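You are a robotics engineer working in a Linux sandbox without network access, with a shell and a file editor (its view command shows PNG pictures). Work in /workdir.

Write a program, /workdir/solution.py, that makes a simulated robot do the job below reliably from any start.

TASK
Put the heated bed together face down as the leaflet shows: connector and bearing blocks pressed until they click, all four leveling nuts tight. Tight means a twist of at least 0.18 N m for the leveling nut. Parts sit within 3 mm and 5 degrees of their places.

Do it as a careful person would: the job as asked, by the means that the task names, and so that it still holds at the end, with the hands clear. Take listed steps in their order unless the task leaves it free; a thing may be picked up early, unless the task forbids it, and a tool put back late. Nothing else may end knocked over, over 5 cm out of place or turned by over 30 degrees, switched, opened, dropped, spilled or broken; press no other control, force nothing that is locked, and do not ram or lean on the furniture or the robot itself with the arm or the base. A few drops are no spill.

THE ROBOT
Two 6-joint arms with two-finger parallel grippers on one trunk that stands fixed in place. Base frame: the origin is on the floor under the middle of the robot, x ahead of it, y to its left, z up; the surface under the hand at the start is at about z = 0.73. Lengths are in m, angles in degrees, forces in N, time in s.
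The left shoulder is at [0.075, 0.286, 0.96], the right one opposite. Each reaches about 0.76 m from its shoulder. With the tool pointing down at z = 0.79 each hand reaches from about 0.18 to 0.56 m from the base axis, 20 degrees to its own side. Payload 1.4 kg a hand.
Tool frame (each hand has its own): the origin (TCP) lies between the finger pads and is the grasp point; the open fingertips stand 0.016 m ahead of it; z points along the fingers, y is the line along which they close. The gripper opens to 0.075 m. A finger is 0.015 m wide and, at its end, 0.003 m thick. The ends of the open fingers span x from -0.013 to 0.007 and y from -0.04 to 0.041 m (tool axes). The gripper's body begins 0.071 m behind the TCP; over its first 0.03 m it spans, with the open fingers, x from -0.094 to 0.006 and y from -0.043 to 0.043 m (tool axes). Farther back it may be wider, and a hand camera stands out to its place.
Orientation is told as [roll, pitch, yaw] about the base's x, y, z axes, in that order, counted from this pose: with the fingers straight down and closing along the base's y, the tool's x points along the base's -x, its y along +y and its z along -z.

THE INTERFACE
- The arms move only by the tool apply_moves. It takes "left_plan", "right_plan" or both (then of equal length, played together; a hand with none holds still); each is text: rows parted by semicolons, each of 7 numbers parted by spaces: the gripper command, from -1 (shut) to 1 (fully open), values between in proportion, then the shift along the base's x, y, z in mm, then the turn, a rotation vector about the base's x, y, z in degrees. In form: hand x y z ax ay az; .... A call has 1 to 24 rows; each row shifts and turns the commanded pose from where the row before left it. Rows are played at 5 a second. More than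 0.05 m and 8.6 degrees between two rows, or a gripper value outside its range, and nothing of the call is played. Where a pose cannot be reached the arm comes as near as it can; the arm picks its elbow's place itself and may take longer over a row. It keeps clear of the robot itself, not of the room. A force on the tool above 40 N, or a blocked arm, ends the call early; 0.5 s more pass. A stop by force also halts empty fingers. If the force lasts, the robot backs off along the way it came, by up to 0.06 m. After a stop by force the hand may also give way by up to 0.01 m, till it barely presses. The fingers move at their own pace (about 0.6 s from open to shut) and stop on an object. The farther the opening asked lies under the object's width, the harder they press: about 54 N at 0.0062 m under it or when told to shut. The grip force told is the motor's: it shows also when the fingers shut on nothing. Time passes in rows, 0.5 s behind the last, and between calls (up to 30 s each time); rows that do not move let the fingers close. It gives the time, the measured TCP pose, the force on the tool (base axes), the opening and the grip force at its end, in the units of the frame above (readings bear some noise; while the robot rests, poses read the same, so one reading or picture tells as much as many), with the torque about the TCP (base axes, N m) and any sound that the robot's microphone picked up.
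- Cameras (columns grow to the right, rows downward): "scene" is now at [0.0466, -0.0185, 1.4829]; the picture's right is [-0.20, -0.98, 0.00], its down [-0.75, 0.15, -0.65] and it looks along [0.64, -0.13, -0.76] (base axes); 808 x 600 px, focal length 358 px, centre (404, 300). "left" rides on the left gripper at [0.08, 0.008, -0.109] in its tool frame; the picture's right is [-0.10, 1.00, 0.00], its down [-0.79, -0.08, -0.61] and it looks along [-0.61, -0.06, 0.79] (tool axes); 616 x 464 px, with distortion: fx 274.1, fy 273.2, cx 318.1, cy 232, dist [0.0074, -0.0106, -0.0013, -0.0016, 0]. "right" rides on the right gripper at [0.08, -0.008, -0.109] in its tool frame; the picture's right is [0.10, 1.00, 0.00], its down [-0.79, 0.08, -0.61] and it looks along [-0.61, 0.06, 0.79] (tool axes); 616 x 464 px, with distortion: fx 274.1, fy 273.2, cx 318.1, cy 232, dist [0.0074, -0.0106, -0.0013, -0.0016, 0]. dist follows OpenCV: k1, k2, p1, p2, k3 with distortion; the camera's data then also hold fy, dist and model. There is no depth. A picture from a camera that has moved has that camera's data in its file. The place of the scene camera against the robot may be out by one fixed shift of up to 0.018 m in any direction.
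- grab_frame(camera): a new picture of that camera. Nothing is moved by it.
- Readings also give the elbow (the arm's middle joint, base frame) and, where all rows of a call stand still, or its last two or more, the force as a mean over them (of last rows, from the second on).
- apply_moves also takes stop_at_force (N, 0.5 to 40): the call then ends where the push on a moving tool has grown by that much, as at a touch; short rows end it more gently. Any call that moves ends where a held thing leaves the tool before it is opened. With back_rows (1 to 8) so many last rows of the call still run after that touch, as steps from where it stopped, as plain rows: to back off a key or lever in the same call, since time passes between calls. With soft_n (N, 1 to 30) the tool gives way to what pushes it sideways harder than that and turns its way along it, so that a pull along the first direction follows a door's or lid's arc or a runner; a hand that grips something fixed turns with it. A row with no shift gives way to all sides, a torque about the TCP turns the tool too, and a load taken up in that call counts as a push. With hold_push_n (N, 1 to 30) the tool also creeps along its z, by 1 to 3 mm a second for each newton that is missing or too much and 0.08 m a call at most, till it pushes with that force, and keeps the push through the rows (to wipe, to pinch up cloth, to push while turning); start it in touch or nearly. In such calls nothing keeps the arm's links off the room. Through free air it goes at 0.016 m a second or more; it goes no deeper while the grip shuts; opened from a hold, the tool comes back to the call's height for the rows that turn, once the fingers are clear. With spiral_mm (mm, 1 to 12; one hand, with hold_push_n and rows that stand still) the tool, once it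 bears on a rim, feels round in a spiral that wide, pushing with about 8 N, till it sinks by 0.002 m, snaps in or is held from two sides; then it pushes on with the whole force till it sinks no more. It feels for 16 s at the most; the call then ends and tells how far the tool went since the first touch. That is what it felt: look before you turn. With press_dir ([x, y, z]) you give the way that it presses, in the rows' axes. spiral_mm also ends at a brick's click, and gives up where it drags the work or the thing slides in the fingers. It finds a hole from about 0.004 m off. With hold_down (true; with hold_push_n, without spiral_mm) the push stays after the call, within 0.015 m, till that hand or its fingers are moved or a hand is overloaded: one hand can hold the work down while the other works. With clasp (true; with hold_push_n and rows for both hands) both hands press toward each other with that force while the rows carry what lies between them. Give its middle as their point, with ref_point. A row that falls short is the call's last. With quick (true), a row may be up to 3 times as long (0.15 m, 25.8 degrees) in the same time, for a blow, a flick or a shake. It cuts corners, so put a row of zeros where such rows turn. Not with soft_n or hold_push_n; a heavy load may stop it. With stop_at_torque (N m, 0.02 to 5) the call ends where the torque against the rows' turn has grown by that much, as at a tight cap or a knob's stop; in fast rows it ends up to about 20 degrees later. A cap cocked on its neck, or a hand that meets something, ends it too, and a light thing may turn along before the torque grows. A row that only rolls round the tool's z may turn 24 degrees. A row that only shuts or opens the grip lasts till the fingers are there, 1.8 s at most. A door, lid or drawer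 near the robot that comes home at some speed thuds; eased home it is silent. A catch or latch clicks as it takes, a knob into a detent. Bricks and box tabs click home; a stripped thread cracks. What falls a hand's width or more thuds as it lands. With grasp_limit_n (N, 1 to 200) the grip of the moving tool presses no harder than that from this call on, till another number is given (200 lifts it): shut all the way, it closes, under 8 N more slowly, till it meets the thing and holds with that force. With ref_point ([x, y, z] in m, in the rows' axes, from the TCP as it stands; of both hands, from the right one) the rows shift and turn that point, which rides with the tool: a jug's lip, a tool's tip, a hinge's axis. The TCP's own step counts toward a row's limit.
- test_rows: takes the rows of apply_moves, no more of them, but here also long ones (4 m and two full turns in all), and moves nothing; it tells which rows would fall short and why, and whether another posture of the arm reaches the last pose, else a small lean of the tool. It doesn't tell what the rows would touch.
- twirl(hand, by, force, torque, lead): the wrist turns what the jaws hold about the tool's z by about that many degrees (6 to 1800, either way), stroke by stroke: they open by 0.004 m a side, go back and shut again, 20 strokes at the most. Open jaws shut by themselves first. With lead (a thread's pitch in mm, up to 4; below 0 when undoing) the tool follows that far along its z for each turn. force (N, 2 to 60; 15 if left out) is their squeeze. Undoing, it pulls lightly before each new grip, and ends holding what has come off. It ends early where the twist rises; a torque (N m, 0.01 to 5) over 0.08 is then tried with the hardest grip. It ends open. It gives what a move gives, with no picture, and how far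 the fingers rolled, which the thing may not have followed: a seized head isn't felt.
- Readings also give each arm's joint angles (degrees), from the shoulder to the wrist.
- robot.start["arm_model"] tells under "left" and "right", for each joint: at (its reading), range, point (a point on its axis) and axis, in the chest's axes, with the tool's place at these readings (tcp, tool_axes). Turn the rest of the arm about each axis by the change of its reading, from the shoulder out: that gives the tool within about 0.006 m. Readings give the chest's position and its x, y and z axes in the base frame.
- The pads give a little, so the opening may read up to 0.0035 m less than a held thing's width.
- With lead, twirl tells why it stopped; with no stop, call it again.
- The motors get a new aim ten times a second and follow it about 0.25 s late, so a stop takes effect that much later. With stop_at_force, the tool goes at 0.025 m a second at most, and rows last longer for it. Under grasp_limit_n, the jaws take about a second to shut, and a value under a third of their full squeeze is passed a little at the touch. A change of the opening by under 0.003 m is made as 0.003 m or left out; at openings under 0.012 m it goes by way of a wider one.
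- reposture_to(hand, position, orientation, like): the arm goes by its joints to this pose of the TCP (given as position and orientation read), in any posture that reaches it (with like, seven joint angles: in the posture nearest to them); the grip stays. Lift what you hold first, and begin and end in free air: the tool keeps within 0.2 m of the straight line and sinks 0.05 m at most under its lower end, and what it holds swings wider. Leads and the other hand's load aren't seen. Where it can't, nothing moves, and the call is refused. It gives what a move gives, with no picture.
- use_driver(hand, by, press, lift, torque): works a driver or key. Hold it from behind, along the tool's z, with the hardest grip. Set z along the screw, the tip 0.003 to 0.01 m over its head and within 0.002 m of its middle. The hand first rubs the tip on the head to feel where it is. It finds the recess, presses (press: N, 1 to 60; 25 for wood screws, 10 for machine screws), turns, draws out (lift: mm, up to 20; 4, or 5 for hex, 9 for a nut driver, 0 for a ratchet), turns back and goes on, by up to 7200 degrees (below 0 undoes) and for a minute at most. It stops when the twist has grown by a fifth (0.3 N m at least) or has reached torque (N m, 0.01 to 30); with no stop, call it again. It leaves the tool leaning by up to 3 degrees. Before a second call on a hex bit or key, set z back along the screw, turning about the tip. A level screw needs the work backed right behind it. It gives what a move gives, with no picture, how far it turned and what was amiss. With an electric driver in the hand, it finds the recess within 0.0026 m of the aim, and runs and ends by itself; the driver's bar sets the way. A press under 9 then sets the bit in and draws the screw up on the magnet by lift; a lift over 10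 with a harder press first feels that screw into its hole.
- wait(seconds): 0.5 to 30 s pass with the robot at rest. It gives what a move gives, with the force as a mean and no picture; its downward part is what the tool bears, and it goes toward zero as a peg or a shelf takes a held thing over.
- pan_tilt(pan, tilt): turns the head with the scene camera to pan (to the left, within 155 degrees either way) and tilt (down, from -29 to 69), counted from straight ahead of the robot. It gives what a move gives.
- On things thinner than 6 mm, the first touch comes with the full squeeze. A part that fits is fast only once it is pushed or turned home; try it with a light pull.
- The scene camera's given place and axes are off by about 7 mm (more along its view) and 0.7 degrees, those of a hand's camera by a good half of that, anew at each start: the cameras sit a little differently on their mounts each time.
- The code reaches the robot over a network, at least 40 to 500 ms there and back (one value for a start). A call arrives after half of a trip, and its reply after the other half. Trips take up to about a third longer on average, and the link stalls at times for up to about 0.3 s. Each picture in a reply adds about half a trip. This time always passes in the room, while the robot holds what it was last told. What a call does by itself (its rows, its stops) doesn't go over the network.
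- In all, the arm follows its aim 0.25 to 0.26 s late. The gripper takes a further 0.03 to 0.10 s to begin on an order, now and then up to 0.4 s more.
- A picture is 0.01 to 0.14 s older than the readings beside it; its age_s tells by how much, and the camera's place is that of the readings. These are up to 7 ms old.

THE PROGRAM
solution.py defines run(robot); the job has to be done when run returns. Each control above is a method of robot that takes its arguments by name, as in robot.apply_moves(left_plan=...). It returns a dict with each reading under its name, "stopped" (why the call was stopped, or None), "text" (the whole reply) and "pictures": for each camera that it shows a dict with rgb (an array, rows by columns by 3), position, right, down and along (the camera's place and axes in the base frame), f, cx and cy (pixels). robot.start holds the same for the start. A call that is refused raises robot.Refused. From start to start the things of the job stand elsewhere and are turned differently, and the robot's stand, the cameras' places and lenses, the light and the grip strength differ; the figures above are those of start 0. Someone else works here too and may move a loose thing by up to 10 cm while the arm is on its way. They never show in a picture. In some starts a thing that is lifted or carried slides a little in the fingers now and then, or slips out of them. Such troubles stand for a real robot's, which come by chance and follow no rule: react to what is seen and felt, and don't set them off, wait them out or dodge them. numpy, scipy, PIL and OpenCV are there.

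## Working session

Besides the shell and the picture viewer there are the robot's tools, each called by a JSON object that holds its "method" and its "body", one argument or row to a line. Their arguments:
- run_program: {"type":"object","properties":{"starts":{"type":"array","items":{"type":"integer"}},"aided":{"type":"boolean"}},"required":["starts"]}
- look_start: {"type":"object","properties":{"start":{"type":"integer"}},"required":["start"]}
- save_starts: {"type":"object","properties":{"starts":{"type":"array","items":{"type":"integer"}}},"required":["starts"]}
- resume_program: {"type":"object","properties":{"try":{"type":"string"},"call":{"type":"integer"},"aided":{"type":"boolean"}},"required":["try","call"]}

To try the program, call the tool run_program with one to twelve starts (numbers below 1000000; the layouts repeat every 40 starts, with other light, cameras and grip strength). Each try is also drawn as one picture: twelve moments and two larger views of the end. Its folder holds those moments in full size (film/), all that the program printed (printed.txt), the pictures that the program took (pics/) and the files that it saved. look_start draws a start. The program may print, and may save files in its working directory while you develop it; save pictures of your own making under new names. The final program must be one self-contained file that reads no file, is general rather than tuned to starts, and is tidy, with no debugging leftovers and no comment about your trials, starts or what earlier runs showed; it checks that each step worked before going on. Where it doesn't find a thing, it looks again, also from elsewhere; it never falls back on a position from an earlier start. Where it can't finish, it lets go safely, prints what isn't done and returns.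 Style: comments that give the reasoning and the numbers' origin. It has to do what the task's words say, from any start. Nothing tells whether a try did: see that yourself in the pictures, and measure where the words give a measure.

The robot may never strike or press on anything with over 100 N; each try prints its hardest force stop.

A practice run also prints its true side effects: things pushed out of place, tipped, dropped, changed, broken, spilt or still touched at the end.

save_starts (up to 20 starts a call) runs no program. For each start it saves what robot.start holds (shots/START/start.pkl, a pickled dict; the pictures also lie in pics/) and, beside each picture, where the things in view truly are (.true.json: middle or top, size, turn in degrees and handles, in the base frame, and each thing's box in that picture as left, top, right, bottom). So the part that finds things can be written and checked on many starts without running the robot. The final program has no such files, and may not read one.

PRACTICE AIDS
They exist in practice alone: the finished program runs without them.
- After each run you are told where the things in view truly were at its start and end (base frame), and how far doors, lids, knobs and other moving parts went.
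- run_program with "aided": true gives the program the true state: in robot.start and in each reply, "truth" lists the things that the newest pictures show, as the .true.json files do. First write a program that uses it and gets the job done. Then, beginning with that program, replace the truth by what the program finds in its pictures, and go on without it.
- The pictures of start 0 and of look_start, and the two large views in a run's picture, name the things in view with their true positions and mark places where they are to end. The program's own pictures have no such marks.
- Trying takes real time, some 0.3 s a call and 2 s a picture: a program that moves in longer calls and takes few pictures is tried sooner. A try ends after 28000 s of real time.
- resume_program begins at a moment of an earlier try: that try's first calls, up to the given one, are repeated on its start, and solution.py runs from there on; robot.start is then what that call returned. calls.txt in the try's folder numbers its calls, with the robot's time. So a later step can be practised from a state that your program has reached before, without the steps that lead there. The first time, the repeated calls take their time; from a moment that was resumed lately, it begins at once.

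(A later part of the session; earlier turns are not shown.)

```bash
cd /workdir; ls; wc -l src/*.py dev/*.py
```

```text
build.py
dev
pics
runs
shots
solution.py
src
start0
tmp
   174 src/10_geometry.py
    81 src/15_parts.py
   108 src/17_camera.py
   275 src/20_arm.py
   184 src/30_plate.py
   234 src/40_finding.py
   102 src/50_moves.py
   129 src/60_cell.py
   170 src/70_grasps.py
   135 src/75_handling.py
    29 dev/bot0.py
    25 dev/collect.py
    14 dev/data.py
    32 dev/exp0.py
    39 dev/expA.py
    16 dev/expB.py
    18 dev/expC.py
    43 dev/expD.py
    18 dev/expE.py
    25 dev/expF.py
    35 dev/kin.py
  1592 dev/lib.py
    20 dev/plot.py
    59 dev/tools.py
    77 dev/vis0.py
  3634 total
```

```bash
cd /workdir; cat src/10_geometry.py src/15_parts.py src/17_camera.py
```

```text
import functools
import itertools
import math

import cv2
import numpy as np
from scipy.spatial import ConvexHull

MM = 1e-3
rad, deg = np.radians, np.degrees
UP = np.array([0.0, 0.0, 1.0])


class Trouble(Exception):
    """A step did not work out; the text says which and why."""


# ---------------------------------------------------------------------------
# Poses. A pose is a 4 x 4 matrix; a small motion is (shift, rotation vector).
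# ---------------------------------------------------------------------------

def rot_x(a):
    c, s = math.cos(a), math.sin(a)
    return np.array([[1, 0, 0], [0, c, -s], [0, s, c]])


def rot_y(a):
    c, s = math.cos(a), math.sin(a)
    return np.array([[c, 0, s], [0, 1, 0], [-s, 0, c]])


def rot_z(a):
    c, s = math.cos(a), math.sin(a)
    return np.array([[c, -s, 0], [s, c, 0], [0, 0, 1]])


def rot(vector):
    return cv2.Rodrigues(np.array(vector, float))[0]


def rotvec(R):
    v = 0.5 * np.array([R[2, 1] - R[1, 2], R[0, 2] - R[2, 0], R[1, 0] - R[0, 1]])
    s, c = norm(v), 0.5 * (R[0, 0] + R[1, 1] + R[2, 2] - 1)
    if s < 1e-4:
        return v if c > 0 else cv2.Rodrigues(np.array(R))[0].ravel()
    return v * (math.atan2(s, c) / s)


def norm(v):
    return math.sqrt(np.dot(v, v))


def unit(v):
    return v / (np.linalg.norm(v, axis=-1, keepdims=True) + 1e-12)


def pose(R=None, p=(0, 0, 0)):
    T = np.eye(4)
    if R is not None:
        T[:3, :3] = R
    T[:3, 3] = p
    return T


def inverse(T):
    return pose(T[:3, :3].T, -T[:3, :3].T @ T[:3, 3])


def apply(T, points):
    return np.asarray(points) @ T[:3, :3].T + T[:3, 3]


def shifted(T, shift):
    return pose(T[:3, :3], T[:3, 3] + shift)


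def moved(T, step):
    """T after a small motion about its own origin, given in the outer axes."""
    return pose(rot(step[3:]) @ T[:3, :3], T[:3, 3] + step[:3])


def difference(T, start):
    """The motion that takes start to T (the inverse of moved)."""
    return np.concatenate([T[:3, 3] - start[:3, 3], rotvec(T[:3, :3] @ start[:3, :3].T)])


def heading(T):
    return math.atan2(T[1, 0], T[0, 0])


def angle_between(a, b):
    return math.acos(min(1.0, max(-1.0, np.dot(a, b) / (norm(a) * norm(b)))))


def turn_onto(a, b):
    """The shortest rotation that takes direction a to direction b."""
    return rot(unit(np.cross(a, b)) * angle_between(a, b))


# ---------------------------------------------------------------------------
# Shapes: unions of convex solids, with the edges that a picture shows of them.
# ---------------------------------------------------------------------------

class Shape:
    """All sizes in mm. boxes: (x0, x1, y0, y1, z0, z1); rods: upright cylinders (x, y, r, z0, z1);
    rings: circles drawn on a face (centre, r, axis); wedges: corner lists of other convex solids."""

    def __init__(self, boxes=(), rods=(), rings=(), wedges=(), step=1.5):
        self.rods, self.step = np.array(rods, float).reshape(-1, 5) * MM, step * MM
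        circle = np.array([(math.cos(a), math.sin(a)) for a in np.arange(16) * np.pi / 8])
        solids = [list(itertools.product(b[:2], b[2:4], b[4:])) for b in boxes]
        solids += [[(x + r * c, y + r * s, z) for c, s in circle for z in ends] for x, y, r, *ends in rods]
        self.solids = [np.array(s, float) * MM for s in solids + list(wedges)]
        self.corners = np.vstack(self.solids)
        self.centre = 0.5 * (self.corners.min(0) + self.corners.max(0))
        self.radius = np.linalg.norm(self.corners - self.centre, axis=1).max()
        planes = [np.unique(ConvexHull(s).equations.round(7), axis=0) for s in self.solids]
        most = max(map(len, planes))
        self.planes = np.array([p[np.arange(most) % len(p)] for p in planes])
        samples = [self.box_edges(np.reshape(b, (3, 2)) * MM) for b in boxes]
        circles = [((x, y, z), r, 2) for x, y, r, *ends in rods for z in ends] + list(rings)
        samples += [self.circle(np.array(c) * MM, r * MM, axis) for c, r, axis in circles]
        self.points, self.tangents = np.hsplit(np.vstack(samples + [np.zeros((0, 6))]), 2)

    def spread(self, a, b):
        n = max(1, int((b - a) / self.step + 0.3))
        return a + (b - a) * (np.arange(n) + 0.5) / n

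    def box_edges(self, box):
        """Points and tangents on a box's edges, where the whole shape really has a crease."""
        out = []
        for along in range(3):
            u, v = (along + 1) % 3, (along + 2) % 3
            for a, b in itertools.product(box[u], box[v]):
                t = self.spread(*box[along])
                rows = np.zeros((len(t), 6))
                rows[:, along], rows[:, u], rows[:, v], rows[:, 3 + along] = t, a, b, 1
                filled = sum(self.distance(rows[:, :3] + 0.2 * MM * (i * np.eye(3)[u] + j * np.eye(3)[v])) < 0
                             for i in (-1, 1) for j in (-1, 1))
                out.append(rows[filled % 2 == 1])
        return np.vstack(out)

    def circle(self, centre, r, axis):
        n = max(14, int(2 * np.pi * r / self.step))
        a = np.arange(n)[:, None] * 2 * np.pi / n
        u, v = np.eye(3)[(axis + 1) % 3], np.eye(3)[(axis + 2) % 3]
        return np.hstack([centre + r * (np.cos(a) * u + np.sin(a) * v), np.cos(a) * v - np.sin(a) * u])

    def edges(self, eye):
        """The fixed edges and the outlines of the rods as seen from eye."""
        points, tangents = [self.points], [self.tangents]
        for x, y, r, z0, z1 in self.rods:
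            towards = math.atan2(eye[1] - y, eye[0] - x)
            half = math.acos(min(1.0, r / max(1e-6, math.hypot(eye[0] - x, eye[1] - y))))
            z = self.spread(z0, z1)
            for a in (towards - half, towards + half):
                points.append(np.c_[np.full(len(z), x + r * math.cos(a)), np.full(len(z), y + r * math.sin(a)), z])
                tangents.append(np.tile(UP, (len(z), 1)))
        return np.vstack(points), np.vstack(tangents)

    def heights(self, points):
        return self.planes[..., :3] @ np.transpose(points) + self.planes[..., 3:]

    def distance(self, points):
        """How far points lie outside the shape (a little less off its corners); below 0 inside."""
        return self.heights(points).max(1).min(0)

    def hides(self, points, eye, grow):
        """Whether the shape, grown by that much, stands between the points and the eye."""
        a, b = self.heights(points) - grow, self.heights([eye]) - grow
        cut = a / np.where(np.abs(a - b) < 1e-12, 1e-12, a - b)
        enters = np.where(a > 0, np.where(b > 0, 2.0, cut), 0.0).max(1)
        leaves = np.where((a <= 0) & (b > 0), cut, 1.0).min(1)
        return (enters < leaves).any(0)


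# ---------------------------------------------------------------------------
# The things of the job, in mm, measured by fitting edges in close-up pictures.
# A part's origin is under its middle (the relief's: under its stud hole), as it
# stands in the assembly. The plate's origin is the middle of its upper face,
# with the socket towards +y.
# ---------------------------------------------------------------------------

# Heights are counted from the plate, which the cameras measure best; the table is "at about 0.73".
TABLE_Z, BOARD_Z, PLATE_Z = 0.730, 0.742, 0.748
STUDS = [(-55, 55), (55, 55), (55, -55), (-55, -55)]
STUD_TIP = 31 * MM
BOARD = Shape([(-350, 350, -150, 150, -12, 0)], step=20)
PLATE = Shape([(-75, 75, -75, 75, -6, 0), (-5.75, 15.75, 53, 67, 0, 7.3)],
              [(x, y, 2.7, 0, 31) for x, y in STUDS] + [(-32, 55, 2.5, 0, 7)], step=4)


class Kind:
    """A kind of part. rests: the ways it can lie, as turns from upright. period: the turn about its upright
    after which it looks the same, 0 if it is round. spot: its radius as a spot of colour on the table."""

    def __init__(self, name, count, shape, rests, period, spot):
        self.name, self.count, self.shape, self.period, self.spot = name, count, shape, rad(period), spot * MM
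        self.rests = [rot(rad(r)) for r in rests]


def spacer_shape(height):
    return Shape(rods=[(0, 0, 8, 0, height)], rings=[((0, 0, z), 2.8, 2) for z in (0, height)])


UPRIGHT, OVER, ON_X, ON_Y = (0, 0, 0), (180, 0, 0), (0, 90, 0), (90, 0, 0)
RELIEF = Kind("strain relief", 1,
              Shape([(-9, 32, -8, 8, 0, 4.8), (13.6, 30.5, 8, 38, 0, 4), (13.6, 16, 8, 38, 0, 13),
                     (28.1, 30.5, 8, 38, 0, 13)],
                    rings=[((x, 0, z), 2.8, 2) for x in (0, 23) for z in (0, 4.8)], step=2),
              [UPRIGHT, ON_X, (163, 0, 0)], 360, 18)
CONNECTOR = Kind("connector", 1,
                 Shape([(-9, 9, -6, 6, 7, 20), (-7.85, 7.85, -4.5, 4.5, 0, 7)],
                       rings=[((x, 0, 20), 1.8, 2) for x in (-4.2, 4.2)], step=1.3),
                 [UPRIGHT, OVER, ON_X, ON_Y], 180, 11)
SHORT_SPACER = Kind("short spacer", 1, spacer_shape(13), [UPRIGHT, ON_Y], 0, 9)
TALL_SPACER = Kind("tall spacer", 3, spacer_shape(18), [UPRIGHT, ON_Y], 0, 10)
CARRIAGE = Kind("carriage", 1,
                Shape([(44, 66, -66, 66, 0, 4), (-66, -44, -66, 66, 0, 4), (-44, 44, -22, 22, 0, 4)],
                      [(x, y, 2, 4, 10) for x in (-22, 22) for y in (-10, 10)],
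                      [((x, y, 4), 2.9, 2) for x, y in STUDS], step=4),
                [UPRIGHT], 180, 0)
BLOCK = Kind("bearing block", 2,
             Shape([(-13, 13, -16, 16, 0, 25)],
                   rings=[((0, y, 15.5), r, 1) for y in (-16.4, 16.4) for r in (4, 7.5)], step=2),
             [UPRIGHT, OVER, ON_X, ON_Y], 180, 17)
NUT = Kind("leveling nut", 4,
           Shape(rods=[(0, 0, 19, 3, 12.4), (0, 0, 7, 0, 3)], rings=[((0, 0, 12.6), r, 2) for r in (2.5, 4.9)], step=2),
           [UPRIGHT], 0, 19)
KINDS = (RELIEF, CONNECTOR, SHORT_SPACER, TALL_SPACER, CARRIAGE, BLOCK, NUT)


def finger(opening, side):
    """The corners of one finger: 3 mm thick at its tip, 26 mm at its root on the camera's side."""
    return np.array([(x, side * (opening / MM / 2 + y), z) for x, z, thick in
                     ((6.5, 16, 3), (-7, 16, 3), (6.5, -58, 26), (-94, -58, 9)) for y in (0, thick)])


@functools.lru_cache(None)
def gripper_points(opening_mm):
    """Points on the skin of the hand, close together near the fingertips; and how many lie on the fingers."""
    points = []
    for side in (1, -1):
        corners = finger(opening_mm * MM, side)
        for z in (16, 13, 10, 6, 2, -3, -9, -16, -24, -34, -46, -58):
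            share = (16 - z) / 74
            near = corners[0:2] + share * (corners[4:6] - corners[0:2])
            far = corners[2:4] + share * (corners[6:8] - corners[2:4])
            points += [a + t * (b - a) for a, b in zip(near, far) for t in np.linspace(0, 1, 5 + int(4 * share))]
    on_fingers = len(points)
    points += itertools.product(np.linspace(-94, 6, 5), np.linspace(-45, 45, 4), (-62, -101))  # body
    points += itertools.product((-76, -12), (-32, 32), (-140, -200))                           # wrist
    camera = rot_y(rad(-38))  # a 30 mm cube behind the lens, which sits 8 mm to one side or the other
    points += [camera @ p + (80, 0, -109) for p in itertools.product((-16, 16), (-25, 0, 25), (1, -32))]
    return np.array(points, float) * MM, on_fingers


# ---------------------------------------------------------------------------
# Pictures.
# ---------------------------------------------------------------------------

def sample(image, pixels, smooth=cv2.INTER_LINEAR):
    """The image's values at an array of pixels of any shape."""
    flat = np.asarray(pixels, np.float32).reshape(-1, 2)
    padded = np.resize(flat, (len(flat) // 1024 + 1, 1024, 2)) if len(flat) > 1024 else flat[None]
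    if not len(flat):
        return np.zeros(np.shape(pixels)[:-1] + image.shape[2:], image.dtype)
    values = cv2.remap(image, padded, None, smooth, borderMode=cv2.BORDER_REPLICATE)
    return values.reshape((-1,) + image.shape[2:])[:len(flat)].reshape(np.shape(pixels)[:-1] + image.shape[2:])


def blurred(image, sigma):
    return cv2.GaussianBlur(image, (0, 0), sigma)


def ramp(value, zero, one):
    return np.clip((value - zero) / (one - zero), 0, 1)


class View:
    """A picture, its lens, and the camera's pose (x right, y down, z along the view)."""

    def __init__(self, picture):
        self.rgb = np.asarray(picture["rgb"], np.float32)
        self.focal = np.array([picture["f"], picture.get("fy", picture["f"])])
        self.centre = np.array([picture["cx"], picture["cy"]]) - 0.5  # pixel 0 is centred on 0.5 there
        self.distortion = picture.get("dist", (0, 0, 0, 0, 0))
        u, _, v = np.linalg.svd(np.array([picture["right"], picture["down"], picture["along"]]).T)
        self.pose = pose(u @ v, picture["position"])
        self.free = np.zeros(self.rgb.shape[:2], np.uint8)  # 1 where neither border nor finger is
        self.free[3:-3, 3:-3] = 1

    @property
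    def eye(self):
        return self.pose[:3, 3]

    def lens(self, local):
        """Pixels of points given in the camera's axes. Points far off to the side stay outside the picture."""
        depth = np.maximum(local[..., 2], 1e-4)
        x, y = np.clip(local[..., 0] / depth, -1.7, 1.7), np.clip(local[..., 1] / depth, -1.7, 1.7)
        k1, k2, p1, p2, k3 = self.distortion
        rr = x * x + y * y
        k = 1 + rr * (k1 + rr * (k2 + rr * k3))
        return np.stack([x * k + 2 * p1 * x * y + p2 * (rr + 2 * x * x),
                         y * k + 2 * p2 * x * y + p1 * (rr + 2 * y * y)], -1) * self.focal + self.centre

    def project(self, points):
        return self.lens((np.asarray(points) - self.eye) @ self.pose[:3, :3])

    def on_level(self, pixels, z):
        """Where the rays through these pixels meet the height z."""
        pixels = np.asarray(pixels, float)
        local = np.concatenate([(pixels - self.centre) / self.focal, np.ones(pixels.shape[:-1] + (1,))], -1)
        for _ in range(3):
            local[..., :2] += (pixels - self.lens(local)) / self.focal
        rays = local @ self.pose[:3, :3].T
        return self.eye + rays * (z - self.eye[2]) / np.minimum(rays[..., 2:], -1e-3)

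    def shows(self, pixels):
        return sample(self.free, pixels, cv2.INTER_NEAREST) > 0

    def pixel_size(self, point):
        return norm(point - self.eye) / self.focal[0]

    def cover(self, points, margin):
        """Marks the outline of a convex solid, with a margin in pixels, as hiding what is behind it."""
        hull = cv2.convexHull(self.project(points).round().astype(np.int32))
        cv2.fillConvexPoly(self.free, hull, 0)
        cv2.polylines(self.free, [hull], True, 0, 2 * margin + 1)

    def greenness(self):
        """About 0.2 to 0.5 on the board, about 0 on all that is black, grey or white."""
        r, g, b = cv2.split(blurred(self.rgb, 0.8))
        return (g - np.maximum(r, b)) / (g + 10)

    def colours(self):
        """log(red / green), log(blue / green) and log(brightness), each less the board's own, which takes
        out the colour cast and the exposure. Grey comes to lie at 0.45, 0.22."""
        r, g, b = cv2.split(np.log(blurred(self.rgb, 0.7) + 5))
        channels, board = (r - g, b - g, np.maximum(np.maximum(r, g), b)), self.greenness() > 0.12
        if board.sum() < 500:
            return channels[0] + 0.45, channels[1] + 0.22, channels[2] - math.log(120)
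        # The cutting mat is darker and less red than the board, hence a little above the median.
        return [c - np.float32(np.percentile(c[board][::7], share)) for c, share in zip(channels, (60, 55, 60))]

    def tint(self, kind):
        """For each pixel, 0 to 1: how far it has this kind's colour."""
        red, blue, light = self.colours
        if kind is RELIEF:
            return ramp(blue - 0.3 * red, 0.3, 0.6)
        if kind is SHORT_SPACER:
            return ramp(red, 0.85, 1.3) * ramp(blue + 0.15 * red, -0.2, 0.1)
        if kind is TALL_SPACER:
            return ramp(red, 0.45, 0.75) * ramp(blue + 0.15 * red, -0.08, -0.35)
        if kind is BLOCK:
            return ramp(blue - 0.15 * red, -0.1, -0.22) * ramp(red, 0.35, 0.15)
        grey = ramp(red, 0.15, 0.32) * ramp(red, 1.0, 0.75) * ramp(blue, 0.6, 0.42)
        if kind is NUT:
            return grey * ramp(light, 0.25, -0.25)
        if kind is CARRIAGE:
            return grey * ramp(light, -0.6, -0.3)
        return grey * ramp(blue, -0.05, 0.08) * ramp(light, 0.0, 0.4)
```

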